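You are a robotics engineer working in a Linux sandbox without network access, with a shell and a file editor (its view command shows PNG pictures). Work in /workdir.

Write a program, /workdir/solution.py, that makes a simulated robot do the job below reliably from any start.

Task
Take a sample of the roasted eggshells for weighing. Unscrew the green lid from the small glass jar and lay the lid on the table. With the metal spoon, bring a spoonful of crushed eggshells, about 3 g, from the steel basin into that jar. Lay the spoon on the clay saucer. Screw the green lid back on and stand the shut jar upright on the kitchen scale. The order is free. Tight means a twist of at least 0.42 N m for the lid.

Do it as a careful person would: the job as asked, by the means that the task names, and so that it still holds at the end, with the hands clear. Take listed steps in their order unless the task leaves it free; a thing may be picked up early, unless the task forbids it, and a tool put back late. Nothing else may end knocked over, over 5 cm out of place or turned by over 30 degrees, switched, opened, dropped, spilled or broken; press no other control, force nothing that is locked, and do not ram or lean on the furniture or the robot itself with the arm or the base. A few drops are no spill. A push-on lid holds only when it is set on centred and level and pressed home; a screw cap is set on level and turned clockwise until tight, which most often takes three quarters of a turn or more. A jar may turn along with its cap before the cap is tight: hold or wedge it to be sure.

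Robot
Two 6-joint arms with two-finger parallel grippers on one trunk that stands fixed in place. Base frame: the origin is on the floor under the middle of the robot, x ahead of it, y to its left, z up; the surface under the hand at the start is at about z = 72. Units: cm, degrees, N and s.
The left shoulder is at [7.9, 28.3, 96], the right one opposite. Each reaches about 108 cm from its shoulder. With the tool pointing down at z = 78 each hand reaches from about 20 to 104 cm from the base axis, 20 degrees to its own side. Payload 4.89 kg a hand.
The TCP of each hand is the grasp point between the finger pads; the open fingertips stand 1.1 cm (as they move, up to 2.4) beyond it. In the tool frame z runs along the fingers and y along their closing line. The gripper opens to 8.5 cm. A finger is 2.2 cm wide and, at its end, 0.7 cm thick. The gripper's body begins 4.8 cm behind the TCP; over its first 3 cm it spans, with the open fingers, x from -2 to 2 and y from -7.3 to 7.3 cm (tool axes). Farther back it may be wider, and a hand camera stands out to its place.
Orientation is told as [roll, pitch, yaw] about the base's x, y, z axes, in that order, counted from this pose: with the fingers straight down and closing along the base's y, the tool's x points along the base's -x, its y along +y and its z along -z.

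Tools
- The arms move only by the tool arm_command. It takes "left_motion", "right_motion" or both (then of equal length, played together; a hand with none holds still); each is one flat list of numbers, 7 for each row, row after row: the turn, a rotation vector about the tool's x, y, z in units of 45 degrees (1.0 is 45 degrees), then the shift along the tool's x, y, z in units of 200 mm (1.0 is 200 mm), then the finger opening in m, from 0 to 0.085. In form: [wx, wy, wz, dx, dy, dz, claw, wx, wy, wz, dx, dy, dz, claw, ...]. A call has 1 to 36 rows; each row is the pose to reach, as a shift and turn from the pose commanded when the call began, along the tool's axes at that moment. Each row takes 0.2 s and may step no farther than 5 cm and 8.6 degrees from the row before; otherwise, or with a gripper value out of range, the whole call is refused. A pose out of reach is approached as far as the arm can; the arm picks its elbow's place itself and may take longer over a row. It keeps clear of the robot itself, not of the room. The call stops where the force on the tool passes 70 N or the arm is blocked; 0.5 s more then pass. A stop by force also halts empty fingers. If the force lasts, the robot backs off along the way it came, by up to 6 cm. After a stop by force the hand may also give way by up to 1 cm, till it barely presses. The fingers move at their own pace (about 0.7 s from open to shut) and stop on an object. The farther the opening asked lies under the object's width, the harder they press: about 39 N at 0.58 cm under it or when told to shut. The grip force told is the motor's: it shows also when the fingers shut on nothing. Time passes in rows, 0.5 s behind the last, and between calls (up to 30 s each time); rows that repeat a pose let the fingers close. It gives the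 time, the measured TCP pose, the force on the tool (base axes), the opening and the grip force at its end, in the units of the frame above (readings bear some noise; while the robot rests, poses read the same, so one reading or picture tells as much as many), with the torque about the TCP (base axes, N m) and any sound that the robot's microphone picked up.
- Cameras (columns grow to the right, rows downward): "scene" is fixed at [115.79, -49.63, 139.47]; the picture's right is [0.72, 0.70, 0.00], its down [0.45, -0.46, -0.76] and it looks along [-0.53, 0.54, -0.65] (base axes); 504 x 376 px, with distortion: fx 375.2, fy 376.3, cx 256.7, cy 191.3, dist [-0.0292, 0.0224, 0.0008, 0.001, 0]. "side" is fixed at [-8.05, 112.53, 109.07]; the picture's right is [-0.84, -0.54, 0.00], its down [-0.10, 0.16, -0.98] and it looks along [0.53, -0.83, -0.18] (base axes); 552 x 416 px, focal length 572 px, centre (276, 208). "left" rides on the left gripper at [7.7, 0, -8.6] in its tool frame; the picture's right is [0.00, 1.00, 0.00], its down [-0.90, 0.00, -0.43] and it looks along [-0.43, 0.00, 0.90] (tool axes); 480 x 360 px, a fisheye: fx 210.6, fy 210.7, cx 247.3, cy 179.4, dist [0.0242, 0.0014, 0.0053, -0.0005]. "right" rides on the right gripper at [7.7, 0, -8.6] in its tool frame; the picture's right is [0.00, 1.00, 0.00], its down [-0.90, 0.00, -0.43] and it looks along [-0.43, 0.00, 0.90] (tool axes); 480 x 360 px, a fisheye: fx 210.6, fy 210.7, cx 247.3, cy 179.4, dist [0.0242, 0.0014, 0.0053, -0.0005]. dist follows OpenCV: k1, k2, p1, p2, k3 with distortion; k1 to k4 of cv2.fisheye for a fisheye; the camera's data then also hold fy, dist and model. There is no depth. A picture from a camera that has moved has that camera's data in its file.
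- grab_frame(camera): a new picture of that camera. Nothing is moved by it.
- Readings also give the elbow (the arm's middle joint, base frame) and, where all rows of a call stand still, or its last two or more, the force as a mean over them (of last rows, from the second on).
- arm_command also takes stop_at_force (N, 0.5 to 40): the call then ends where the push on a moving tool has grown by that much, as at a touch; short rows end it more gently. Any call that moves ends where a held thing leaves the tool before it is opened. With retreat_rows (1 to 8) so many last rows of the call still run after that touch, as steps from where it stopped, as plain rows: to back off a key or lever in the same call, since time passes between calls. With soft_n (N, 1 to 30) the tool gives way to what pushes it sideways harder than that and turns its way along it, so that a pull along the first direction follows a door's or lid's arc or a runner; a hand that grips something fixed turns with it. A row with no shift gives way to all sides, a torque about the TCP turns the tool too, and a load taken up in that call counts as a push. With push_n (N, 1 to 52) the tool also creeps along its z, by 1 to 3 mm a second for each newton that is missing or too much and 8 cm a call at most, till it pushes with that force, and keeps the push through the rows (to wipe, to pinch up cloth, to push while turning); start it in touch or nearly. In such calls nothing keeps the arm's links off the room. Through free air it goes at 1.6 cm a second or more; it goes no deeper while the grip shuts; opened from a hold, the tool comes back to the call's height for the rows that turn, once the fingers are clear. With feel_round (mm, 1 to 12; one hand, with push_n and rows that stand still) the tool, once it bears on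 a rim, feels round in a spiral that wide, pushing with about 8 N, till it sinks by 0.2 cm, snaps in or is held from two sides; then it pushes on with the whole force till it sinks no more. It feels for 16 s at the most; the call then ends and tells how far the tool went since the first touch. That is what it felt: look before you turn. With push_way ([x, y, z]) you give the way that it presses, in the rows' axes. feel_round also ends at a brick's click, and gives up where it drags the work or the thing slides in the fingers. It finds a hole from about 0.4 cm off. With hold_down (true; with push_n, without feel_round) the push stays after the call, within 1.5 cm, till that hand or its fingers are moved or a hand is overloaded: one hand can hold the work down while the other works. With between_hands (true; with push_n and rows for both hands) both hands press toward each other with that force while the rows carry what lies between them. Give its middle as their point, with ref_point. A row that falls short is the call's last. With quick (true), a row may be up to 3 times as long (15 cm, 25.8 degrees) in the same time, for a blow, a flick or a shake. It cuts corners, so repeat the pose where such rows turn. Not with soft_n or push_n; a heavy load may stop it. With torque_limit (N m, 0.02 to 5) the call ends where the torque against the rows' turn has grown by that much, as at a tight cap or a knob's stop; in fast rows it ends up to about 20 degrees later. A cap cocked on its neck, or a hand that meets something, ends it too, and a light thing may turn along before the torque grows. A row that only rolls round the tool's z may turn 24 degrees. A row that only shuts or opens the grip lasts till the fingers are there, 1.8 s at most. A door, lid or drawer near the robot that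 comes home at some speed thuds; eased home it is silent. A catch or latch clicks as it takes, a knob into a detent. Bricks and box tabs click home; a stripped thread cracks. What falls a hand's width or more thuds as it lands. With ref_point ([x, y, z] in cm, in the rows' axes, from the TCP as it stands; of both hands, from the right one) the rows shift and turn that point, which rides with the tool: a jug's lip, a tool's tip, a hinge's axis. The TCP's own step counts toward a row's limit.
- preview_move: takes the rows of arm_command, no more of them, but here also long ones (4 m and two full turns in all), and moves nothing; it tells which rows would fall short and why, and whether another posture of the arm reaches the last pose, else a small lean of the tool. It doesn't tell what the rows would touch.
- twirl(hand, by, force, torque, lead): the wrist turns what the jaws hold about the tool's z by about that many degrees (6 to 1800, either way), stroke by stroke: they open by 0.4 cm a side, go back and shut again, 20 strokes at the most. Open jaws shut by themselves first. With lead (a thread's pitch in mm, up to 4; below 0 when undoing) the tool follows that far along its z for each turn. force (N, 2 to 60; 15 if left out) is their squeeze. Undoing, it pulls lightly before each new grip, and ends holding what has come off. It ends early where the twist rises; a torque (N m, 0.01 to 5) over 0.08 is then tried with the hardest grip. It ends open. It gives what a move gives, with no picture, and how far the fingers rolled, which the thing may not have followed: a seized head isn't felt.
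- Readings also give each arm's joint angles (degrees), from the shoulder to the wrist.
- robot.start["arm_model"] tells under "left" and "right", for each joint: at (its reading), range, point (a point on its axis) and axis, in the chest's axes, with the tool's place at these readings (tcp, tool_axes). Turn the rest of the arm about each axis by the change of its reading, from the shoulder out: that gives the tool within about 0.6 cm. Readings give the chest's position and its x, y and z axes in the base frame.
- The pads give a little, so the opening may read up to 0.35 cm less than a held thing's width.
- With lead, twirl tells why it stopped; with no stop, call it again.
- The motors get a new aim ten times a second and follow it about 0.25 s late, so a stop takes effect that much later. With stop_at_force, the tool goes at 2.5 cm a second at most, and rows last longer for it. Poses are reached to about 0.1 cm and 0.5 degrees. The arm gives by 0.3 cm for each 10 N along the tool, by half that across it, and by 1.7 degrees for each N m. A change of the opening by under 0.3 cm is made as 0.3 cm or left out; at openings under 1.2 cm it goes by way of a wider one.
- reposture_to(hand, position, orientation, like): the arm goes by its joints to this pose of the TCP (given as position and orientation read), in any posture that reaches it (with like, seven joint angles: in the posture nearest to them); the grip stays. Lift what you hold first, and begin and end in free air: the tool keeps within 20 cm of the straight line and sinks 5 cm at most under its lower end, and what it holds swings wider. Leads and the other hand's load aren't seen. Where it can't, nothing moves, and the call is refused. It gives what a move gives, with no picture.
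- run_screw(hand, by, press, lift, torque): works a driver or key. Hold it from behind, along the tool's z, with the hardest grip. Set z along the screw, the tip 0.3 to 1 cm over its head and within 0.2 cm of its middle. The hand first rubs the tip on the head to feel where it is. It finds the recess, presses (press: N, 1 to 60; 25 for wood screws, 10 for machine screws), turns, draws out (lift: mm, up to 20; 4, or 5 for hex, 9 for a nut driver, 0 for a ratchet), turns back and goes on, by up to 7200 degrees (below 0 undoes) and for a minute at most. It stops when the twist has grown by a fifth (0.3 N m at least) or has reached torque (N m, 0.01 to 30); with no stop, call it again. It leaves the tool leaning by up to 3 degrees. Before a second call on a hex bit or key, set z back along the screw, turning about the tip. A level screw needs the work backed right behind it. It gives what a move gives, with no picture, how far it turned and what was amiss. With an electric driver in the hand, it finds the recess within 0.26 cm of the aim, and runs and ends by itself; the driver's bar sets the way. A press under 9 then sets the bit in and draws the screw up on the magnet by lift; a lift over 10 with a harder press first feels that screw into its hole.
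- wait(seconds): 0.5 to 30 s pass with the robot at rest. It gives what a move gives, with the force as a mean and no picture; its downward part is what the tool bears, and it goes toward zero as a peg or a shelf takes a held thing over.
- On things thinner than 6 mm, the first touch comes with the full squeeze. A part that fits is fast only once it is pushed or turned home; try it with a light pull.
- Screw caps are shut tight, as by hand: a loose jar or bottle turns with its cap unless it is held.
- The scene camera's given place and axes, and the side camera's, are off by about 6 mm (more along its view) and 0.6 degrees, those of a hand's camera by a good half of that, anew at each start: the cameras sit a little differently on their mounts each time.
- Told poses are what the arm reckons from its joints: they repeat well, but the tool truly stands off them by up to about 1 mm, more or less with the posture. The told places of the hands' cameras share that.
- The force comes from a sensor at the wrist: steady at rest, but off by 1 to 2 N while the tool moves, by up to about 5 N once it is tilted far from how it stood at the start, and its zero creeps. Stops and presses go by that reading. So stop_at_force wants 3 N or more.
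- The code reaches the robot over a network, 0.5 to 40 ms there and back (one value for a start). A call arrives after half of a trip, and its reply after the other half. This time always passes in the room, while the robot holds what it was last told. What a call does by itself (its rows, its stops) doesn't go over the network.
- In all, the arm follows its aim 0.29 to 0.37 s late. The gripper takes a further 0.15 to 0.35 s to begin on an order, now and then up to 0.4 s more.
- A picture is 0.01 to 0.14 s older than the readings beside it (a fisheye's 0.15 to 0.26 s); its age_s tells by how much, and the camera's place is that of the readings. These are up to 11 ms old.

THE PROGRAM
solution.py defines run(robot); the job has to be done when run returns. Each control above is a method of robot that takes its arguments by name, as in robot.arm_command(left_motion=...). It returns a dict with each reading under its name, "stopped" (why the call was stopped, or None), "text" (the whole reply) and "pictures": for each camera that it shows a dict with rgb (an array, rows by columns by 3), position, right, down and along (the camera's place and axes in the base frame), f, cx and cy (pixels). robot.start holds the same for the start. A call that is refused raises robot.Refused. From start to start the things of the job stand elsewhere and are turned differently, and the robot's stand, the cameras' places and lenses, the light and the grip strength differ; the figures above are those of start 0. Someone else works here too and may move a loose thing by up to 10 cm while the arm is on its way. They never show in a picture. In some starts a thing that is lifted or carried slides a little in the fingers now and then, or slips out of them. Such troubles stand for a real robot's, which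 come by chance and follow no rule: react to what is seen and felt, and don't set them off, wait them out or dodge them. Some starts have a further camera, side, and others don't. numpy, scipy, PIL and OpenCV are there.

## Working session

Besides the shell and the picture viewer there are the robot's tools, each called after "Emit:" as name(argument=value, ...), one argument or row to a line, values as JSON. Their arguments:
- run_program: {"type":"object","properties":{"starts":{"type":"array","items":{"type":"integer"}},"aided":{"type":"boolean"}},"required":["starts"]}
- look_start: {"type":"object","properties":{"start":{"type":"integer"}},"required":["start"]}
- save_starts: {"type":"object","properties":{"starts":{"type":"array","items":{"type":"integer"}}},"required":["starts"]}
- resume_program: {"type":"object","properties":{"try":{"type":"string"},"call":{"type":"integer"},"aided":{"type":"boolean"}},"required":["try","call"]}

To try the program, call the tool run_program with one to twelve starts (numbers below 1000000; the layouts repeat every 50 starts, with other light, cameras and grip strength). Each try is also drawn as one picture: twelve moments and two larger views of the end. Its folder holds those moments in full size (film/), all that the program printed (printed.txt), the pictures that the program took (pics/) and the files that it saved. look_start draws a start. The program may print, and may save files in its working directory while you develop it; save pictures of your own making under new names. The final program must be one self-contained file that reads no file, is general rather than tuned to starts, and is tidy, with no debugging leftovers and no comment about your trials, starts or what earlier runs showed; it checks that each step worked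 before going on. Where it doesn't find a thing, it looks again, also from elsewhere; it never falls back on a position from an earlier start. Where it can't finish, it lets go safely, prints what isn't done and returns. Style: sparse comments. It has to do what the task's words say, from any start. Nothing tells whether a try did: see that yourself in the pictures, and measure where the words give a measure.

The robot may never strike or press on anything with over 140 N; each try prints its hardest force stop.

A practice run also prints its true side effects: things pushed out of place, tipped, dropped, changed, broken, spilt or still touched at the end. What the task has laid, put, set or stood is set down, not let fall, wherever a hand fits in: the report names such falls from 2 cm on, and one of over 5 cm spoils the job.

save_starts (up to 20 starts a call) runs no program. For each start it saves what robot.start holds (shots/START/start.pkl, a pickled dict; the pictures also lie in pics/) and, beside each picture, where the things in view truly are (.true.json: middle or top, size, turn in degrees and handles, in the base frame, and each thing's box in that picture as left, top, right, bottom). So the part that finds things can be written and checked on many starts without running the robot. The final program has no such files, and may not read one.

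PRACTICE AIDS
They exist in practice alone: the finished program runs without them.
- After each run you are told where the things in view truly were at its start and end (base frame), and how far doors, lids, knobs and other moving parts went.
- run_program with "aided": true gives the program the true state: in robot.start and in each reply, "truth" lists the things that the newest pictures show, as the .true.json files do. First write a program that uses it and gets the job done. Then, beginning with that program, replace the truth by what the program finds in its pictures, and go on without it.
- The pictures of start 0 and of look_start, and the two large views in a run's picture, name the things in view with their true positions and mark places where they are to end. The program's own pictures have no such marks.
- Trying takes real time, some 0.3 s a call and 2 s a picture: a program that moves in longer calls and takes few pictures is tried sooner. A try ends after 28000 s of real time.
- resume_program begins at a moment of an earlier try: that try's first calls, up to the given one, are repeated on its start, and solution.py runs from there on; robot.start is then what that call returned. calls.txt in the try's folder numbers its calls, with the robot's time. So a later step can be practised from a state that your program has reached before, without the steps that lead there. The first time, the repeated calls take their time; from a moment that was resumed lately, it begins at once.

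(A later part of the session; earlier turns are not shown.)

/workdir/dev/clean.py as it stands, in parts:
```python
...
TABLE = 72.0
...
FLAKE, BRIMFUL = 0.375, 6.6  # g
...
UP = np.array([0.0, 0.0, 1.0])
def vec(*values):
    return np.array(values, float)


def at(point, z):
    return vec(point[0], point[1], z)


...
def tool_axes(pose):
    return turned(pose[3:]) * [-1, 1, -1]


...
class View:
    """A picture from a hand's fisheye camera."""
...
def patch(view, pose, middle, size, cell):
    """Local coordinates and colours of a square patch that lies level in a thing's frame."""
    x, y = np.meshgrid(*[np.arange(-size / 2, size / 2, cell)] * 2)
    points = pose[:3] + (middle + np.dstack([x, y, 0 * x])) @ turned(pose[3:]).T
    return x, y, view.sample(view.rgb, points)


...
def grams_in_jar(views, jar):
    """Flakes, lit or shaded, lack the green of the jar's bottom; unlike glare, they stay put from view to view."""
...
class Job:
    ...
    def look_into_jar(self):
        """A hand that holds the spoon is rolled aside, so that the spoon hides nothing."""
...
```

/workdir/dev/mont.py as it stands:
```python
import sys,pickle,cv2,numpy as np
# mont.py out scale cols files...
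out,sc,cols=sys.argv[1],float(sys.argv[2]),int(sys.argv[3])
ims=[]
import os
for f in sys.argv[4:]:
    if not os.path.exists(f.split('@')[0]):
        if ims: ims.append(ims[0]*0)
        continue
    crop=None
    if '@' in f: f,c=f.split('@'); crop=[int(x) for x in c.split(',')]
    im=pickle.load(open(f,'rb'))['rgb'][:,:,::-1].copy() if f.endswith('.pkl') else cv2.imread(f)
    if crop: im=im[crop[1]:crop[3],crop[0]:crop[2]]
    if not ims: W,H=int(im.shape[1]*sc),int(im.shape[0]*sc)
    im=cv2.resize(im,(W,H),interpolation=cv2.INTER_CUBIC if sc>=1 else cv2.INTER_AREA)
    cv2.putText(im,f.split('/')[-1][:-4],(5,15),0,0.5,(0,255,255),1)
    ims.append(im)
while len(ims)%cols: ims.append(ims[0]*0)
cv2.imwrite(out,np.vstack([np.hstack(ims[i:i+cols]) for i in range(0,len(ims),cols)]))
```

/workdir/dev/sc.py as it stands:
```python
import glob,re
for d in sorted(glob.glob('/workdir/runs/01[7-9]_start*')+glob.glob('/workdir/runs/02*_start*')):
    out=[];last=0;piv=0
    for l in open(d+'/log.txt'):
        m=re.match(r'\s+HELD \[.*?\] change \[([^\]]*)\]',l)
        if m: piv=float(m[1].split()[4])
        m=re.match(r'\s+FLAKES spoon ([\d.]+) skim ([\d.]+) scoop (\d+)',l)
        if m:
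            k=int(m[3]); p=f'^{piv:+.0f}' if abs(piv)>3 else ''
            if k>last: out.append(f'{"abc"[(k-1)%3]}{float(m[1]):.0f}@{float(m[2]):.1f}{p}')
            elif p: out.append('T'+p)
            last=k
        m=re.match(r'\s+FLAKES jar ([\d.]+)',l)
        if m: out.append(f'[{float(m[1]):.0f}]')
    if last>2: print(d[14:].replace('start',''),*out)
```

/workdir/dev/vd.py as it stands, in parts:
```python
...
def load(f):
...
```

Emit:
run_program(
  starts=[218,165,69,120,121,74,125,76,78,81,134,87],
)

```text
start 218: the program ran to its end; ended at 552 s after 417 calls; force stops 0; side effects: none; picture: runs/022_start218/film.png
truly, at the start (base frame, cm): sample jar middle [55.3, 19.7, 77.4], turned 87.0 degrees; spoon middle [35.1, 6.8, 72.9], turned 55.0 degrees; steel basin middle [80.0, 25.0, 77.3], turned -90.0 degrees; plant saucer middle [40.8, -41.2, 73.4], turned 62.0 degrees; kitchen scale pan top [73.3, -31.5, 73.8], turned -88.0 degrees; lid middle [55.3, 19.7, 82.4], turned 87.0 degrees; kitchen scale tare button middle [63.1, -37.3, 73.9], slid to -0.0 (shut 0.0, open 0.2); funnel middle [92.1, 28.6, 84.3], turned -115.0 degrees; white bottle cap middle [83.1, 54.3, 109.9], turned -46.0 degrees; blue canister cap middle [80.8, 2.6, 90.7], turned -87.0 degrees; big vinegar bottle middle [83.1, 54.3, 91.3], turned -46.0 degrees; kitchen scale middle [71.5, -31.5, 72.9], turned -88.0 degrees; hand scoop middle [71.5, -48.5, 74.1], turned -4.0 degrees; plastic canister middle [81.2, -5.0, 81.9], turned -87.0 degrees; lid middle [96.5, -35.0, 88.4], turned -105.0 degrees; measuring jug middle [70.0, -65.0, 79.2], turned -110.0 degrees
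truly, at the end (base frame, cm): sample jar middle [73.8, -31.4, 79.2], turned 90.0 degrees; spoon middle [41.3, -38.2, 74.6], turned -98.0 degrees; steel basin middle [80.0, 25.0, 77.3], turned -90.0 degrees; plant saucer middle [40.8, -41.2, 73.4], turned 62.0 degrees; kitchen scale pan top [73.3, -31.5, 73.8], turned -88.0 degrees; lid middle [73.8, -31.4, 84.2], turned -130.0 degrees; kitchen scale tare button middle [63.1, -37.3, 73.9], slid to -0.0 (shut 0.0, open 0.2); kitchen scale middle [71.5, -31.5, 72.9], turned -88.0 degrees; hand scoop middle [71.5, -48.5, 74.1], turned -4.0 degrees; plastic canister middle [81.2, -5.0, 81.9], turned -87.0 degrees; lid middle [96.5, -35.0, 88.4], turned -105.0 degrees; small batch jar middle [96.5, -35.0, 80.4], turned -105.0 degrees; measuring jug middle [70.0, -65.0, 79.2], turned -110.0 degrees; blue canister cap middle [80.8, 2.6, 90.7], turned -87.0 degrees; wooden spoon middle [95.0, -47.0, 72.8], turned 0.0 degrees; funnel middle [91.7, 28.5, 83.8], turned -106.0 degrees
truly, parts that move: kitchen scale tare button slides from 0 (shut) to 2 (open) mm: -0 at the start, -0 to -0 on the way, -0 at the end
Trying to lay the spoon on the saucer: the left arm stopped: it fell short.
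Done.

start 165: the program ran to its end; ended at 700 s after 511 calls; force stops 0; side effects: none; picture: runs/022_start165/film.png
truly, at the start (base frame, cm): sample jar middle [51.6, 21.5, 77.4], turned -82.0 degrees; spoon middle [44.8, 1.3, 72.9], turned -131.0 degrees; steel basin middle [80.0, 25.0, 77.3], turned -90.0 degrees; plant saucer middle [38.3, -21.6, 73.4], turned 44.0 degrees; kitchen scale pan top [73.3, -31.5, 73.8], turned -88.0 degrees; lid middle [51.6, 21.5, 82.4], turned -82.0 degrees; plastic canister middle [81.2, -5.0, 81.9], turned -87.0 degrees; kitchen scale middle [71.5, -31.5, 72.9], turned -88.0 degrees; kitchen scale tare button middle [63.1, -37.3, 73.9], slid to -0.0 (shut 0.0, open 0.2); blue canister cap middle [80.8, 2.6, 90.7], turned -87.0 degrees; lid middle [96.5, -35.0, 88.4], turned -105.0 degrees; small batch jar middle [96.5, -35.0, 80.4], turned -105.0 degrees; hand scoop middle [71.5, -48.5, 74.1], turned -4.0 degrees; white bottle cap middle [83.1, 54.3, 109.9], turned -46.0 degrees; funnel middle [92.1, 28.6, 84.3], turned -115.0 degrees; big vinegar bottle middle [83.1, 54.3, 91.3], turned -46.0 degrees
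truly, at the end (base frame, cm): sample jar middle [73.1, -31.3, 79.2], turned -77.0 degrees; spoon middle [35.0, -20.8, 74.6], turned -19.0 degrees; steel basin middle [80.0, 25.0, 77.3], turned -90.0 degrees; plant saucer middle [38.3, -21.6, 73.4], turned 44.0 degrees; kitchen scale pan top [73.3, -31.5, 73.8], turned -88.0 degrees; lid middle [73.1, -31.3, 84.2], turned 57.0 degrees; kitchen scale tare button middle [63.1, -37.3, 73.9], slid to -0.0 (shut 0.0, open 0.2); kitchen scale middle [71.5, -31.5, 72.9], turned -88.0 degrees; hand scoop middle [71.5, -48.5, 74.1], turned -4.0 degrees; plastic canister middle [81.2, -5.0, 81.9], turned -87.0 degrees; lid middle [96.5, -35.0, 88.4], turned -105.0 degrees; small batch jar middle [96.5, -35.0, 80.4], turned -105.0 degrees; measuring jug middle [70.0, -65.0, 79.2], turned -110.0 degrees; blue canister cap middle [80.8, 2.6, 90.7], turned -87.0 degrees; wooden spoon middle [95.0, -47.0, 72.8], turned 0.0 degrees
truly, parts that move: kitchen scale tare button slides from 0 (shut) to 2 (open) mm: -0 at the start, -0 to -0 on the way, -0 at the end
Trying to make room beside the basin: the left arm stopped: stopped in row 9 (left hand): the held thing left the tool; the commanded pose is now the measured one.
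Trying to make room beside the basin: the left arm stopped: stopped in row 11 (left hand): the held thing left the tool; the commanded pose is now the measured one.
Trying to lay the spoon on the saucer: the left arm stopped: stopped in row 9 (left hand): the held thing left the tool; the commanded pose is now the measured one.
Done.

start 69: the program ran to its end; ended at 410 s after 294 calls; force stops 0; side effects: none; picture: runs/022_start69/film.png
truly, at the start (base frame, cm): sample jar middle [36.3, 4.5, 77.4], turned 78.0 degrees; spoon middle [42.2, 33.3, 72.9], turned -164.0 degrees; steel basin middle [80.0, 30.0, 77.3], turned -90.0 degrees; plant saucer middle [44.3, -27.7, 73.4], turned 78.0 degrees; kitchen scale pan top [73.3, -26.5, 73.8], turned -88.0 degrees; blue canister cap middle [80.8, 7.6, 90.7], turned -87.0 degrees; funnel middle [92.1, 33.6, 84.3], turned -115.0 degrees; kitchen scale tare button middle [63.1, -32.3, 73.9], slid to -0.0 (shut 0.0, open 0.2); kitchen scale middle [71.5, -26.5, 72.9], turned -88.0 degrees; white bottle cap middle [83.1, 59.3, 109.9], turned -46.0 degrees; plastic canister middle [81.2, 0.0, 81.9], turned -87.0 degrees; big vinegar bottle middle [83.1, 59.3, 91.3], turned -46.0 degrees; lid middle [36.3, 4.5, 82.4], turned 78.0 degrees; hand scoop middle [71.5, -43.5, 74.1], turned -4.0 degrees; lid middle [96.5, -30.0, 88.4], turned -105.0 degrees
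truly, at the end (base frame, cm): sample jar middle [73.1, -26.7, 79.2], turned 77.0 degrees; spoon middle [41.2, -27.0, 74.6], turned -16.0 degrees; steel basin middle [80.0, 30.0, 77.3], turned -90.0 degrees; plant saucer middle [44.3, -27.7, 73.4], turned 78.0 degrees; kitchen scale pan top [73.3, -26.5, 73.8], turned -88.0 degrees; lid middle [73.1, -26.7, 84.2], turned -142.0 degrees; kitchen scale tare button middle [63.1, -32.3, 73.9], slid to -0.0 (shut 0.0, open 0.2); kitchen scale middle [71.5, -26.5, 72.9], turned -88.0 degrees; hand scoop middle [71.5, -43.5, 74.1], turned -4.0 degrees; plastic canister middle [81.2, 0.0, 81.9], turned -87.0 degrees; lid middle [96.5, -30.0, 88.4], turned -105.0 degrees; blue canister cap middle [80.8, 7.6, 90.7], turned -87.0 degrees; small batch jar middle [96.5, -30.0, 80.4], turned -105.0 degrees; measuring jug middle [70.0, -60.0, 79.2], turned -110.0 degrees; wooden spoon middle [95.0, -42.0, 72.8], turned 0.0 degrees
truly, parts that move: kitchen scale tare button slides from 0 (shut) to 2 (open) mm: -0 at the start, -0 to -0 on the way, -0 at the end
Done.

start 120: the program ran to its end; ended at 468 s after 342 calls; force stops 0; side effects: none; picture: runs/022_start120/film.png
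truly, at the start (base frame, cm): sample jar middle [50.5, 23.7, 77.4], turned -132.0 degrees; spoon middle [49.0, 57.6, 72.9], turned -78.0 degrees; steel basin middle [85.0, 35.0, 77.3], turned -90.0 degrees; plant saucer middle [42.6, -20.1, 73.4], turned -124.0 degrees; kitchen scale pan top [78.3, -21.5, 73.8], turned -88.0 degrees; lid middle [50.5, 23.7, 82.4], turned -132.0 degrees; kitchen scale tare button middle [68.1, -27.3, 73.9], slid to -0.0 (shut 0.0, open 0.2); kitchen scale middle [76.5, -21.5, 72.9], turned -88.0 degrees; blue canister cap middle [85.8, 12.6, 90.7], turned -87.0 degrees; plastic canister middle [86.2, 5.0, 81.9], turned -87.0 degrees; white bottle cap middle [88.1, 64.3, 109.9], turned -46.0 degrees
truly, at the end (base frame, cm): sample jar middle [78.2, -21.1, 79.2], turned -134.0 degrees; spoon middle [39.5, -19.3, 74.6], turned -14.0 degrees; steel basin middle [85.0, 35.0, 77.3], turned -90.0 degrees; plant saucer middle [42.6, -20.1, 73.4], turned -124.0 degrees; kitchen scale pan top [78.3, -21.5, 73.8], turned -88.0 degrees; lid middle [78.2, -21.1, 84.2], turned 6.0 degrees; kitchen scale tare button middle [68.1, -27.3, 73.9], slid to -0.0 (shut 0.0, open 0.2); kitchen scale middle [76.5, -21.5, 72.9], turned -88.0 degrees; hand scoop middle [76.5, -38.5, 74.1], turned -4.0 degrees; plastic canister middle [86.2, 5.0, 81.9], turned -87.0 degrees; lid middle [101.5, -25.0, 88.4], turned -105.0 degrees; small batch jar middle [101.5, -25.0, 80.4], turned -105.0 degrees; measuring jug middle [75.0, -55.0, 79.2], turned -110.0 degrees; blue canister cap middle [85.8, 12.6, 90.7], turned -87.0 degrees; wooden spoon middle [100.0, -37.0, 72.8], turned 0.0 degrees
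truly, parts that move: kitchen scale tare button slides from 0 (shut) to 2 (open) mm: -0 at the start, -0 to -0 on the way, -0 at the end
Done.

start 121: the program ran to its end; ended at 434 s after 322 calls; force stops 0; side effects: none; picture: runs/022_start121/film.png
truly, at the start (base frame, cm): sample jar middle [65.5, 4.5, 77.4], turned -81.0 degrees; spoon middle [37.2, 25.5, 72.9], turned 137.0 degrees; steel basin middle [80.0, 30.0, 77.3], turned -90.0 degrees; plant saucer middle [42.7, -1.4, 73.4], turned -175.0 degrees; kitchen scale pan top [73.3, -26.5, 73.8], turned -88.0 degrees; kitchen scale middle [71.5, -26.5, 72.9], turned -88.0 degrees; kitchen scale tare button middle [63.1, -32.3, 73.9], slid to -0.0 (shut 0.0, open 0.2); lid middle [65.5, 4.5, 82.4], turned -81.0 degrees; plastic canister middle [81.2, 0.0, 81.9], turned -87.0 degrees; blue canister cap middle [80.8, 7.6, 90.7], turned -87.0 degrees; hand scoop middle [71.5, -43.5, 74.1], turned -4.0 degrees; lid middle [96.5, -30.0, 88.4], turned -105.0 degrees; funnel middle [92.1, 33.6, 84.3], turned -115.0 degrees; small batch jar middle [96.5, -30.0, 80.4], turned -105.0 degrees; white bottle cap middle [83.1, 59.3, 109.9], turned -46.0 degrees; big vinegar bottle middle [83.1, 59.3, 91.3], turned -46.0 degrees
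truly, at the end (base frame, cm): sample jar middle [73.2, -26.7, 79.2], turned -76.0 degrees; spoon middle [39.6, -1.1, 74.6], turned -4.0 degrees; steel basin middle [80.0, 30.0, 77.3], turned -90.0 degrees; plant saucer middle [42.7, -1.4, 73.4], turned -175.0 degrees; kitchen scale pan top [73.3, -26.5, 73.8], turned -88.0 degrees; lid middle [73.2, -26.7, 84.2], turned 62.0 degrees; kitchen scale tare button middle [63.1, -32.3, 73.9], slid to -0.0 (shut 0.0, open 0.2); kitchen scale middle [71.5, -26.5, 72.9], turned -88.0 degrees; hand scoop middle [71.5, -43.5, 74.1], turned -4.0 degrees; lid middle [96.5, -30.0, 88.4], turned -105.0 degrees; plastic canister middle [81.2, 0.0, 81.9], turned -87.0 degrees; blue canister cap middle [80.8, 7.6, 90.7], turned -87.0 degrees; small batch jar middle [96.5, -30.0, 80.4], turned -105.0 degrees; measuring jug middle [70.0, -60.0, 79.2], turned -110.0 degrees; wooden spoon middle [95.0, -42.0, 72.8], turned 0.0 degrees
truly, parts that move: kitchen scale tare button slides from 0 (shut) to 2 (open) mm: -0 at the start, -0 to -0 on the way, -0 at the end
Done.

start 74: the program ran to its end; ended at 498 s after 360 calls; force stops 0; side effects: none; picture: runs/022_start74/film.png
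truly, at the start (base frame, cm): sample jar middle [41.7, 14.4, 77.4], turned 44.0 degrees; spoon middle [42.4, 53.6, 72.9], turned -85.0 degrees; steel basin middle [75.0, 35.0, 77.3], turned -90.0 degrees; plant saucer middle [42.6, -9.6, 73.4], turned 100.0 degrees; kitchen scale pan top [68.3, -21.5, 73.8], turned -88.0 degrees; plastic canister middle [76.2, 5.0, 81.9], turned -87.0 degrees; blue canister cap middle [75.8, 12.6, 90.7], turned -87.0 degrees; kitchen scale middle [66.5, -21.5, 72.9], turned -88.0 degrees; lid middle [41.7, 14.4, 82.4], turned 44.0 degrees; kitchen scale tare button middle [58.1, -27.3, 73.9], slid to -0.0 (shut 0.0, open 0.2); lid middle [91.5, -25.0, 88.4], turned -105.0 degrees; small batch jar middle [91.5, -25.0, 80.4], turned -105.0 degrees; hand scoop middle [66.5, -38.5, 74.1], turned -4.0 degrees; white bottle cap middle [78.1, 64.3, 109.9], turned -46.0 degrees
truly, at the end (base frame, cm): sample jar middle [68.0, -21.2, 79.2], turned 44.0 degrees; spoon middle [39.3, -9.0, 74.6], turned -10.0 degrees; steel basin middle [75.0, 35.0, 77.3], turned -90.0 degrees; plant saucer middle [42.6, -9.6, 73.4], turned 100.0 degrees; kitchen scale pan top [68.3, -21.5, 73.8], turned -88.0 degrees; lid middle [68.0, -21.2, 84.2], turned -177.0 degrees; kitchen scale tare button middle [58.1, -27.3, 73.9], slid to -0.0 (shut 0.0, open 0.2); kitchen scale middle [66.5, -21.5, 72.9], turned -88.0 degrees; hand scoop middle [66.5, -38.5, 74.1], turned -4.0 degrees; blue canister cap middle [75.8, 12.6, 90.7], turned -87.0 degrees; plastic canister middle [76.2, 5.0, 81.9], turned -87.0 degrees; lid middle [91.5, -25.0, 88.4], turned -105.0 degrees; small batch jar middle [91.5, -25.0, 80.4], turned -105.0 degrees; measuring jug middle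 [65.0, -55.0, 79.2], turned -110.0 degrees; wooden spoon middle [90.0, -37.0, 72.8], turned 0.0 degrees; funnel middle [86.6, 38.5, 83.8], turned -105.0 degrees
truly, parts that move: kitchen scale tare button slides from 0 (shut) to 2 (open) mm: -0 at the start, -0 to -0 on the way, -0 at the end
Done.

start 125: the program ran to its end; ended at 572 s after 404 calls; force stops 0; side effects: none; picture: runs/022_start125/film.png
truly, at the start (base frame, cm): sample jar middle [37.0, -4.8, 77.4], turned 137.0 degrees; spoon middle [37.6, 37.1, 72.9], turned -142.0 degrees; steel basin middle [80.0, 30.0, 77.3], turned -90.0 degrees; plant saucer middle [56.2, -6.4, 73.4], turned -160.0 degrees; kitchen scale pan top [73.3, -26.5, 73.8], turned -88.0 degrees; lid middle [37.0, -4.8, 82.4], turned 137.0 degrees; blue canister cap middle [80.8, 7.6, 90.7], turned -87.0 degrees; big vinegar bottle middle [83.1, 59.3, 91.3], turned -46.0 degrees; funnel middle [92.1, 33.6, 84.3], turned -115.0 degrees; white bottle cap middle [83.1, 59.3, 109.9], turned -46.0 degrees; kitchen scale tare button middle [63.1, -32.3, 73.9], slid to -0.0 (shut 0.0, open 0.2); plastic canister middle [81.2, 0.0, 81.9], turned -87.0 degrees; kitchen scale middle [71.5, -26.5, 72.9], turned -88.0 degrees
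truly, at the end (base frame, cm): sample jar middle [73.6, -27.2, 79.2], turned 136.0 degrees; spoon middle [52.4, -6.2, 74.6], turned 1.0 degrees; steel basin middle [80.0, 30.0, 77.3], turned -90.0 degrees; plant saucer middle [56.2, -6.4, 73.4], turned -160.0 degrees; kitchen scale pan top [73.3, -26.5, 73.8], turned -88.0 degrees; lid middle [73.6, -27.2, 84.2], turned -82.0 degrees; kitchen scale tare button middle [63.1, -32.3, 73.9], slid to -0.0 (shut 0.0, open 0.2); kitchen scale middle [71.5, -26.5, 72.9], turned -88.0 degrees; hand scoop middle [71.5, -43.5, 74.1], turned -4.0 degrees; lid middle [96.5, -30.0, 88.4], turned -105.0 degrees; plastic canister middle [81.2, 0.0, 81.9], turned -87.0 degrees; blue canister cap middle [80.8, 7.6, 90.7], turned -87.0 degrees; small batch jar middle [96.5, -30.0, 80.4], turned -105.0 degrees; measuring jug middle [70.0, -60.0, 79.2], turned -110.0 degrees; wooden spoon middle [95.0, -42.0, 72.8], turned 0.0 degrees
truly, parts that move: kitchen scale tare button slides from 0 (shut) to 2 (open) mm: -0 at the start, -0 to -0 on the way, -0 at the end
Trying to spoon the sample into the jar: the left arm stopped: stopped in row 19 (left hand): the held thing left the tool; the commanded pose is now the measured one.
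Trying to spoon the sample into the jar: the spoon has slipped.
Done.

start 76: the program ran to its end; ended at 603 s after 417 calls; force stops 0; side effects: none; picture: runs/022_start76/film.png
truly, at the start (base frame, cm): sample jar middle [59.4, 11.1, 77.4], turned 38.0 degrees; spoon middle [50.2, 44.3, 72.9], turned 13.0 degrees; steel basin middle [85.0, 30.0, 77.3], turned -90.0 degrees; plant saucer middle [52.8, -11.8, 73.4], turned 19.0 degrees; kitchen scale pan top [78.3, -26.5, 73.8], turned -88.0 degrees; kitchen scale tare button middle [68.1, -32.3, 73.9], slid to -0.0 (shut 0.0, open 0.2); kitchen scale middle [76.5, -26.5, 72.9], turned -88.0 degrees; lid middle [59.4, 11.1, 82.4], turned 38.0 degrees; hand scoop middle [76.5, -43.5, 74.1], turned -4.0 degrees; lid middle [101.5, -30.0, 88.4], turned -105.0 degrees; plastic canister middle [86.2, 0.0, 81.9], turned -87.0 degrees; blue canister cap middle [85.8, 7.6, 90.7], turned -87.0 degrees; small batch jar middle [101.5, -30.0, 80.4], turned -105.0 degrees; big vinegar bottle middle [88.1, 59.3, 91.3], turned -46.0 degrees; white bottle cap middle [88.1, 59.3, 109.9], turned -46.0 degrees; measuring jug middle [75.0, -60.0, 79.2], turned -110.0 degrees
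truly, at the end (base frame, cm): sample jar middle [78.2, -26.3, 79.2], turned 44.0 degrees; spoon middle [49.3, -11.5, 74.6], turned -3.0 degrees; steel basin middle [85.0, 30.0, 77.3], turned -90.0 degrees; plant saucer middle [52.8, -11.8, 73.4], turned 19.0 degrees; kitchen scale pan top [78.3, -26.5, 73.8], turned -88.0 degrees; lid middle [78.2, -26.3, 84.2], turned -180.0 degrees; kitchen scale tare button middle [68.1, -32.3, 73.9], slid to -0.0 (shut 0.0, open 0.2); kitchen scale middle [76.5, -26.5, 72.9], turned -88.0 degrees; hand scoop middle [76.5, -43.5, 74.1], turned -4.0 degrees; plastic canister middle [86.2, 0.0, 81.9], turned -87.0 degrees; lid middle [101.5, -30.0, 88.4], turned -105.0 degrees; small batch jar middle [101.5, -30.0, 80.4], turned -105.0 degrees; measuring jug middle [75.0, -60.0, 79.2], turned -110.0 degrees; blue canister cap middle [85.8, 7.6, 90.7], turned -87.0 degrees; wooden spoon middle [100.0, -42.0, 72.8], turned 0.0 degrees
truly, parts that move: kitchen scale tare button slides from 0 (shut) to 2 (open) mm: -0 at the start, -0 to -0 on the way, -0 at the end
Done.

start 78: the program ran to its end; ended at 615 s after 417 calls; force stops 0; side effects: none; picture: runs/022_start78/film.png
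truly, at the start (base frame, cm): sample jar middle [42.5, 4.0, 77.4], turned -78.0 degrees; spoon middle [47.6, 30.4, 72.9], turned -92.0 degrees; steel basin middle [75.0, 30.0, 77.3], turned -90.0 degrees; plant saucer middle [44.2, -33.9, 73.4], turned -107.0 degrees; kitchen scale pan top [68.3, -26.5, 73.8], turned -88.0 degrees; kitchen scale middle [66.5, -26.5, 72.9], turned -88.0 degrees; kitchen scale tare button middle [58.1, -32.3, 73.9], slid to -0.0 (shut 0.0, open 0.2); plastic canister middle [76.2, 0.0, 81.9], turned -87.0 degrees; blue canister cap middle [75.8, 7.6, 90.7], turned -87.0 degrees; lid middle [91.5, -30.0, 88.4], turned -105.0 degrees; lid middle [42.5, 4.0, 82.4], turned -78.0 degrees; funnel middle [87.1, 33.6, 84.3], turned -115.0 degrees; hand scoop middle [66.5, -43.5, 74.1], turned -4.0 degrees; small batch jar middle [91.5, -30.0, 80.4], turned -105.0 degrees; big vinegar bottle middle [78.1, 59.3, 91.3], turned -46.0 degrees; measuring jug middle [65.0, -60.0, 79.2], turned -110.0 degrees
truly, at the end (base frame, cm): sample jar middle [68.1, -26.0, 79.2], turned -76.0 degrees; spoon middle [41.4, -32.8, 74.6], turned -19.0 degrees; steel basin middle [75.0, 30.0, 77.3], turned -90.0 degrees; plant saucer middle [44.2, -33.9, 73.4], turned -107.0 degrees; kitchen scale pan top [68.3, -26.5, 73.8], turned -88.0 degrees; lid middle [68.1, -26.0, 84.2], turned 64.0 degrees; kitchen scale tare button middle [58.1, -32.3, 73.9], slid to -0.0 (shut 0.0, open 0.2); kitchen scale middle [66.5, -26.5, 72.9], turned -88.0 degrees; hand scoop middle [66.5, -43.5, 74.1], turned -4.0 degrees; blue canister cap middle [75.8, 7.6, 90.7], turned -87.0 degrees; plastic canister middle [76.2, 0.0, 81.9], turned -87.0 degrees; lid middle [91.5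, -30.0, 88.4], turned -105.0 degrees; small batch jar middle [91.5, -30.0, 80.4], turned -105.0 degrees; measuring jug middle [65.0, -60.0, 79.2], turned -110.0 degrees; wooden spoon middle [90.0, -42.0, 72.8], turned 0.0 degrees; funnel middle [86.6, 33.5, 83.7], turned -103.0 degrees
truly, parts that move: kitchen scale tare button slides from 0 (shut) to 2 (open) mm: -0 at the start, -0 to -0 on the way, -0 at the end
Trying to spoon the sample into the jar: the spoon has turned in the fingers.
Done.

start 81: the program ran to its end; ended at 510 s after 349 calls; force stops 0; side effects: none; picture: runs/022_start81/film.png
truly, at the start (base frame, cm): sample jar middle [57.3, -4.7, 77.4], turned -13.0 degrees; spoon middle [40.0, 41.4, 72.9], turned 7.0 degrees; steel basin middle [80.0, 30.0, 77.3], turned -90.0 degrees; plant saucer middle [37.4, -24.5, 73.4], turned -8.0 degrees; kitchen scale pan top [73.3, -26.5, 73.8], turned -88.0 degrees; lid middle [57.3, -4.7, 82.4], turned -13.0 degrees; blue canister cap middle [80.8, 7.6, 90.7], turned -87.0 degrees; kitchen scale tare button middle [63.1, -32.3, 73.9], slid to -0.0 (shut 0.0, open 0.2); kitchen scale middle [71.5, -26.5, 72.9], turned -88.0 degrees; funnel middle [92.1, 33.6, 84.3], turned -115.0 degrees; plastic canister middle [81.2, 0.0, 81.9], turned -87.0 degrees; lid middle [96.5, -30.0, 88.4], turned -105.0 degrees; hand scoop middle [71.5, -43.5, 74.1], turned -4.0 degrees; white bottle cap middle [83.1, 59.3, 109.9], turned -46.0 degrees; big vinegar bottle middle [83.1, 59.3, 91.3], turned -46.0 degrees
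truly, at the end (base frame, cm): sample jar middle [73.2, -26.7, 79.2], turned -14.0 degrees; spoon middle [34.4, -23.4, 74.6], turned -19.0 degrees; steel basin middle [80.0, 30.0, 77.3], turned -90.0 degrees; plant saucer middle [37.4, -24.5, 73.4], turned -8.0 degrees; kitchen scale pan top [73.3, -26.5, 73.8], turned -88.0 degrees; lid middle [73.2, -26.7, 84.2], turned 129.0 degrees; kitchen scale tare button middle [63.1, -32.3, 73.9], slid to -0.0 (shut 0.0, open 0.2); kitchen scale middle [71.5, -26.5, 72.9], turned -88.0 degrees; hand scoop middle [71.5, -43.5, 74.1], turned -4.0 degrees; plastic canister middle [81.2, 0.0, 81.9], turned -87.0 degrees; lid middle [96.5, -30.0, 88.4], turned -105.0 degrees; blue canister cap middle [80.8, 7.6, 90.7], turned -87.0 degrees; small batch jar middle [96.5, -30.0, 80.4], turned -105.0 degrees; measuring jug middle [70.0, -60.0, 79.2], turned -110.0 degrees; wooden spoon middle [95.0, -42.0, 72.8], turned 0.0 degrees
truly, parts that move: kitchen scale tare button slides from 0 (shut) to 2 (open) mm: -0 at the start, -0 to -0 on the way, -0 at the end
Done.

start 134: the program ran to its end; ended at 632 s after 411 calls; force stops 0; side effects: none; picture: runs/022_start134/film.png
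truly, at the start (base frame, cm): sample jar middle [44.5, -1.5, 77.4], turned 141.0 degrees; spoon middle [28.7, 26.5, 72.9], turned -80.0 degrees; steel basin middle [75.0, 35.0, 77.3], turned -90.0 degrees; plant saucer middle [33.4, -22.7, 73.4], turned 152.0 degrees; kitchen scale pan top [68.3, -21.5, 73.8], turned -88.0 degrees; blue canister cap middle [75.8, 12.6, 90.7], turned -87.0 degrees; kitchen scale tare button middle [58.1, -27.3, 73.9], slid to -0.0 (shut 0.0, open 0.2); funnel middle [87.1, 38.6, 84.3], turned -115.0 degrees; kitchen scale middle [66.5, -21.5, 72.9], turned -88.0 degrees; white bottle cap middle [78.1, 64.3, 109.9], turned -46.0 degrees; hand scoop middle [66.5, -38.5, 74.1], turned -4.0 degrees; lid middle [91.5, -25.0, 88.4], turned -105.0 degrees; big vinegar bottle middle [78.1, 64.3, 91.3], turned -46.0 degrees; lid middle [44.5, -1.5, 82.4], turned 141.0 degrees; measuring jug middle [65.0, -55.0, 79.2], turned -110.0 degrees; small batch jar middle [91.5, -25.0, 80.4], turned -105.0 degrees
truly, at the end (base frame, cm): sample jar middle [68.1, -21.5, 79.2], turned 139.0 degrees; spoon middle [30.4, -21.5, 74.6], turned -22.0 degrees; steel basin middle [75.0, 35.0, 77.3], turned -90.0 degrees; plant saucer middle [33.4, -22.7, 73.4], turned 152.0 degrees; kitchen scale pan top [68.3, -21.5, 73.8], turned -88.0 degrees; lid middle [68.1, -21.5, 84.2], turned -78.0 degrees; kitchen scale tare button middle [58.1, -27.3, 73.9], slid to -0.0 (shut 0.0, open 0.2); kitchen scale middle [66.5, -21.5, 72.9], turned -88.0 degrees; hand scoop middle [66.5, -38.5, 74.1], turned -4.0 degrees; blue canister cap middle [75.8, 12.6, 90.7], turned -87.0 degrees; plastic canister middle [76.2, 5.0, 81.9], turned -87.0 degrees; lid middle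 [91.5, -25.0, 88.4], turned -105.0 degrees; small batch jar middle [91.5, -25.0, 80.4], turned -105.0 degrees; measuring jug middle [65.0, -55.0, 79.2], turned -110.0 degrees; wooden spoon middle [90.0, -37.0, 72.8], turned 0.0 degrees; funnel middle [86.5, 38.4, 83.6], turned -102.0 degrees
truly, parts that move: kitchen scale tare button slides from 0 (shut) to 2 (open) mm: -0 at the start, -0 to -0 on the way, -0 at the end
Done.

start 87: the program ran to its end; ended at 502 s after 343 calls; force stops 0; side effects: none; picture: runs/022_start87/film.png
truly, at the start (base frame, cm): sample jar middle [54.6, 0.8, 77.4], turned -147.0 degrees; spoon middle [54.3, 48.3, 72.9], turned -78.0 degrees; steel basin middle [80.0, 30.0, 77.3], turned -90.0 degrees; plant saucer middle [45.1, -28.9, 73.4], turned 115.0 degrees; kitchen scale pan top [73.3, -26.5, 73.8], turned -88.0 degrees; kitchen scale middle [71.5, -26.5, 72.9], turned -88.0 degrees; kitchen scale tare button middle [63.1, -32.3, 73.9], slid to -0.0 (shut 0.0, open 0.2); funnel middle [92.1, 33.6, 84.3], turned -115.0 degrees; blue canister cap middle [80.8, 7.6, 90.7], turned -87.0 degrees; plastic canister middle [81.2, 0.0, 81.9], turned -87.0 degrees; lid middle [54.6, 0.8, 82.4], turned -147.0 degrees; white bottle cap middle [83.1, 59.3, 109.9], turned -46.0 degrees; lid middle [96.5, -30.0, 88.4], turned -105.0 degrees; hand scoop middle [71.5, -43.5, 74.1], turned -4.0 degrees; big vinegar bottle middle [83.1, 59.3, 91.3], turned -46.0 degrees; small batch jar middle [96.5, -30.0, 80.4], turned -105.0 degrees
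truly, at the end (base frame, cm): sample jar middle [73.6, -25.9, 79.2], turned -146.0 degrees; spoon middle [42.1, -28.4, 74.6], turned -16.0 degrees; steel basin middle [80.0, 30.0, 77.3], turned -90.0 degrees; plant saucer middle [45.1, -28.9, 73.4], turned 115.0 degrees; kitchen scale pan top [73.3, -26.5, 73.8], turned -88.0 degrees; lid middle [73.6, -25.9, 84.2], turned -6.0 degrees; kitchen scale tare button middle [63.1, -32.3, 73.9], slid to -0.0 (shut 0.0, open 0.2); kitchen scale middle [71.5, -26.5, 72.9], turned -88.0 degrees; hand scoop middle [71.5, -43.5, 74.1], turned -4.0 degrees; plastic canister middle [81.2, 0.0, 81.9], turned -87.0 degrees; lid middle [96.5, -30.0, 88.4], turned -105.0 degrees; blue canister cap middle [80.8, 7.6, 90.7], turned -87.0 degrees; small batch jar middle [96.5, -30.0, 80.4], turned -105.0 degrees; measuring jug middle [70.0, -60.0, 79.2], turned -110.0 degrees; wooden spoon middle [95.0, -42.0, 72.8], turned 0.0 degrees
truly, parts that move: kitchen scale tare button slides from 0 (shut) to 2 (open) mm: -0 at the start, -0 to -0 on the way, -0 at the end
Done.
```

```bash
cd /workdir/dev; ./sm 022 24 | sed 's/s0.0([0-9.]*) /_ /g; s/([0-9.]*)//g' | cut -c1-400; python sc.py | grep ^022; grep -h TEST ../runs/022_*/log.txt; for d in ../runs/022_* ../runs/020_*; do ls $d/p*_end.pkl|tail -1|sed 's/$/@170,110,330,290/'; done > f.txt; python mont.py m2.png 1.1 8 $(cat f.txt)
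```

```text
== 022_start120: _ s3.0 _ s7.1 JAR=7.0@182 [336 Done.] 
== 022_start121: _ s7.3 JAR=8.0@174 [316 Done.] 
== 022_start125: [141 spoon the sample into th] _ s7.2 JAR=5.0@183 [187 spoon the sample into th] JAR=5.0@201 _ s2.3 JAR=6.0@241 _ s2.7 JAR=8.0@259 [398 Done.] 
== 022_start134: _ s10.0 _ s4.4 JAR=4.0@195 _ s2.3 JAR=5.0@213 _ _ s5.5 _ s5.7 _ _ _ _ s3.4 JAR=8.0@271 [405 Done.] 
== 022_start165: [66 make room beside the bas] [113 make room beside the bas] _ s6.2 JAR=6.0@309 _ _ s2.7 JAR=8.0@332 [455 lay the spoon on the sau] [505 Done.] 
== 022_start218: _ s3.4 _ s6.5 JAR=9.0@219 [349 lay the spoon on the sau] [411 Done.] 
== 022_start69: _ s8.3 JAR=7.0@153 [288 Done.] 
== 022_start74: _ s10.6 _ s5.3 JAR=6.0@191 _ s2.7 JAR=8.0@209 [354 Done.] 
== 022_start76: _ s5.0 JAR=6.0@189 _ s3.5 _ s3.1 _ _ _ _ _ s2.7 JAR=6.0@247 _ _ _ s2.5 JAR=8.0@275 [411 Done.] 
== 022_start78: _ s9.1 _ s3.5 JAR=4.0@188 _ s7.9 _ _ [212 spoon the sample into th] JAR=4.0@230 _ s1.3 _ s3.0 JAR=8.0@276 [411 Done.] 
== 022_start81: _ s5.9 JAR=5.0@181 _ s4.5 _ s2.5 JAR=7.0@209 [343 Done.] 
== 022_start87: _ s9.8 _ s5.8 JAR=5.0@167 _ s5.1 _ _ s3.2 JAR=7.0@200 [337 Done.] 
    TEST 1 [44.35 -1.47 72.  ] 110
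    TEST 1 [44.35 -1.47 72.  ] 110
    TEST 1 [44.35 -1.47 72.  ] 110
    TEST 0 [39.21 -4.14 72.  ] 53Traceback (most recent call last):
  File "/workdir/dev/sc.py", line 4, in <module>
    for l in open(d+'/log.txt'):
             ~~~~^^^^^^^^^^^^^^
FileNotFoundError: [Errno 2] No such file or directory: '/workdir/runs/021_start35/log.txt'
```

View /workdir/dev/m2.png

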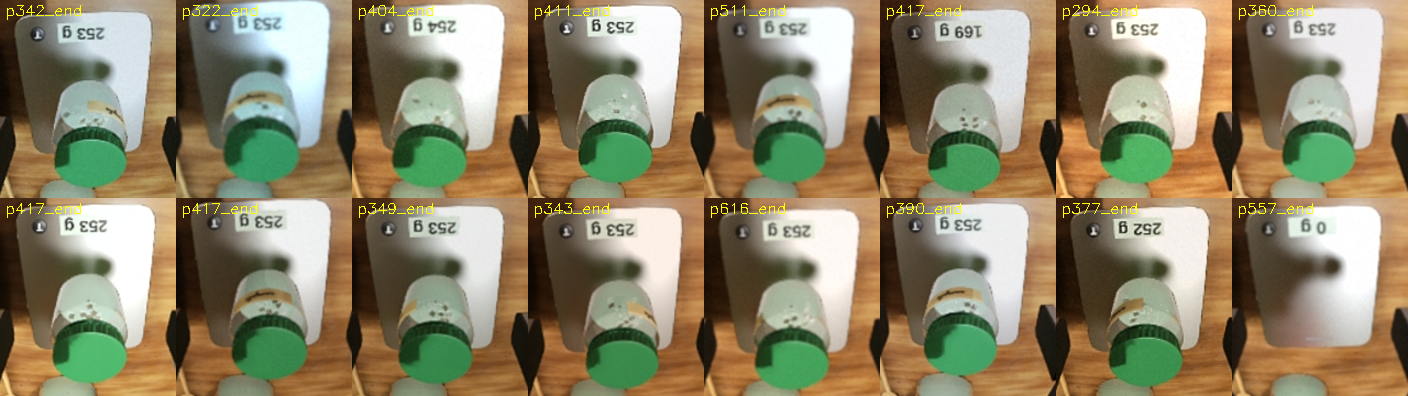

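```bash
cd /workdir/dev; d=../runs/022_start218; ls $d/*.pkl | tail -16 | xargs -n1 basename | tr '\n' ' '; ls $d/film | tr '\n' ' '; ./lg 022_start218 340 352 | cut -c1-260; f=$(ls $d/p*_search.pkl | tail -1); python mont.py m2.png 0.8 3 $f $(ls $d/p*_end.pkl|tail -1) $d/film.png@640,600,1280,1000
cat > vj2.py <<'E'
import sys,pickle,glob; sys.path.insert(0,'/workdir/dev')
from clean import *
ims=[]
for a in sys.argv[1:]:
    d,k=a.split(':'); fs=sorted(glob.glob(f'../runs/{d}/p*look_into_jar.pkl')); pair=list(zip(fs[::2],fs[1::2]))[int(k)]
    ps=[pickle.load(open(f,'rb')) for f in pair]
    vs=[View(p,0 if p['shift'] is None else tool_axes(p['pose']['left'])@p['shift']) for p in ps]
    g=grams_in_jar(vs,ps[0]['jar'])
    for v in vs:
        x,y,c=patch(v,vec(*at(ps[0]['jar'],TABLE),0,0,0),1.0*UP,10,0.052)
        im=np.uint8(np.moveaxis(c,0,-1))[:192,:192,::-1].copy()
        cv2.putText(im,d[1:3]+d[8:]+' n=%s'%(g and g/FLAKE),(5,15),0,0.5,(0,255,255),1); ims.append(im)
while len(ims)%6: ims.append(ims[0]*0)
cv2.imwrite('m.png',np.vstack([np.hstack(ims[i:i+6]) for i in range(0,len(ims),6)]))
E
python vj2.py 020_start157:-1 022_start125:-1 022_start218:-1; python -c "
import cv2,numpy as np
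cv2.imwrite('m.png',np.vstack([cv2.imread('m2.png'),cv2.imread('m.png')]))"
```

```text
p295_calibrate.pkl p298_calibrate.pkl p301_calibrate.pkl p304_hover_over_lid.pkl p313_hover_over_lid.pkl p317_search.pkl p322_take_spoon.pkl p327_take_spoon.pkl p345_put_spoon_away.pkl p362_take_spoon.pkl p367_take_spoon.pkl p390_put_spoon_away.pkl p398_put_spoon_away.pkl p410_put_spoon_away.pkl p414_end.pkl p417_end.pkl 00_0s.png 01_23s.png 02_46s.png 03_84s.png 04_106s.png 05_132s.png 06_164s.png 07_207s.png 08_258s.png 09_364s.png 10_460s.png 11_552s.png 340 put_spoon_away PREVIEW left hand would fall short: row 2 3 (row 2: the arm would meet the other arm; short by 0.3 cm and 4.0 degrees; no clear posture reaches the
341 put_spoon_away PREVIEW left hand would fall short: row 2 3 (row 2: the arm would meet the other arm; short by 1.8 cm and 28.0 degrees; no clear posture reaches th
343 put_spoon_away t 477.6 l [38.94 -38.74 87.73] [-0.4 22.9 143.3] F [1.5 -1.0 -1.2] Tz -0.02 w 0.75 38.4
 FIND plant saucer [ 40.63 -41.25 72. ] yaw 0.0 score 0.45 z 71.84 
346 put_spoon_away PREVIEW left hand would fall short: row 2 3 (row 2: the arm would meet the other arm; short by 0.9 cm and 6.0 degrees; no clear posture reaches the
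347 put_spoon_away PREVIEW left hand would fall short: row 2 3 (row 2: the arm would meet the other arm; short by 2.4 cm and 29.0 degrees; no clear posture reaches th
349 put_spoon_away t 480.0 l [38.02 -38.84 82.42] [-0.1 23.4 142.9] F [1.8 -0.6 -0.9] Tz -0.02 w 0.75 38.4 !! ['left hand out of reach approached as far as the arm can: row 3 (row 3: the arm would meet the other arm; short by 1.8 cm and 0.0 degrees)']
Trying to lay the spoon on the saucer: the left arm stopped: it fell short.
351 carry_spoon t 487.3 l [50.33 36.81 77.03] [-0.5 30.1 -105.3] F [0.1 0.1 1.3] Tz 0.03 w 0.75 38.5
352 lay_spoon t 489.8 l [50.32 36.78 74.89] [-0.5 30.1 -105.3] F [0.8 -0.2 3.1] Tz 0.08 w 0.75 38.8 !! [TOUCH]
```

View /workdir/dev/m.png

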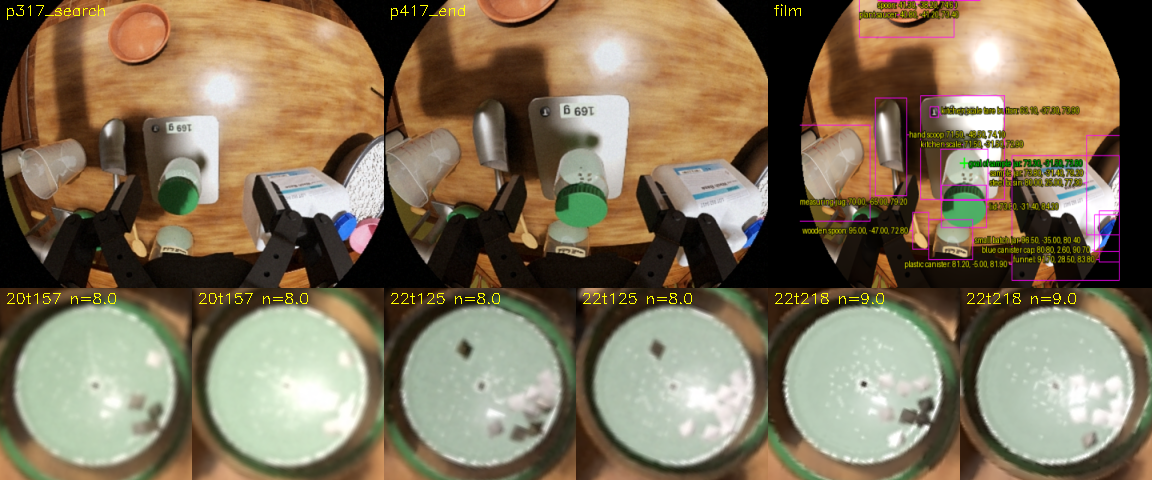

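```bash
cd /workdir/dev; d=../runs/022_start218; ./lg 022_start218 304 316 | cut -c1-150; echo; ./lg 022_start69 0 999 | grep -A3 "carry_jar.* r .*TOUCH" | cut -c1-150; python mont.py m.png 1.2 3 $d/p004_search.pkl@130,100,350,300 $(ls $d/p*_search.pkl | tail -2 | head -1)@130,100,350,300 $d/p313_hover_over_lid.pkl@130,0,350,200
```

```text
 FIND lid [58.43 12.43 83.1 ] yaw 0.0 score 0.54 z 83.08 
305 carry_jar t 424.4 r [58.41 12.41 86.1] [0.1 -0.1 0.1] F [0.0 0.2 0.4] Tz -0.01 w 8.53 0.0
306 carry_jar t 426.2 r [58.4 12.43 83.13] [0.1 -0.1 0.1] F [-0.2 -0.3 0.3] Tz 0.01 w 8.53 0.1
307 carry_jar t 428.2 r [58.38 12.41 83.21] [0.1 -0.1 0.1] F [-0.3 -0.3 0.4] Tz 0.02 w 7.05 38.9
308 carry_jar t 435.4 r [73.75 -31.44 86.01] [-0.1 0.3 0.1] F [0.0 -0.1 -2.3] Tz 0.01 w 7.05 38.8
309 carry_jar t 437.2 r [73.83 -31.42 85.01] [-0.1 0.3 0.1] F [0.0 0.1 -2.0] Tz 0.01 w 7.05 38.6 !! [TOUCH]
310 carry_jar t 438.6 r [73.83 -31.42 85.01] [-0.1 0.3 0.1] F [-0.2 0.0 0.5] Tz 0.01 w 8.53 0.0
311 hover_over_lid t 439.6 r [73.82 -31.42 89.4] [-0.1 0.3 0.1] F [0.0 -0.1 -0.1] Tz -0.02 w 8.53 0.0
 FIND lid [ 73.69 -31.26 84.9 ] yaw 0.0 score 0.49 z 85.17 
315 search t 442.6 r [64.05 -28.06 100.08] [0.0 11.9 0.0] F [0.2 -0.1 -0.1] Tz -0.03 w 8.53 0.2

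243 carry_jar t 345.6 r [72.9 -26.76 85.05] [0.0 0.0 0.0] F [-0.3 -0.5 -0.8] Tz 0.04 w 7.16 32.3 !! [TOUCH]
244 carry_jar t 346.8 r [72.9 -26.76 85.06] [0.0 0.0 0.0] F [-0.4 -0.3 1.4] Tz 0.04 w 8.53 0.0
245 hover_over_lid t 347.9 r [72.84 -26.78 89.34] [0.0 0.0 0.0] F [-0.9 -0.1 0.0] Tz 0.01 w 8.53 0.1
 FIND lid [ 72.79 -26.9 84.9 ] yaw 0.0 score 0.49 z 85.18 
```

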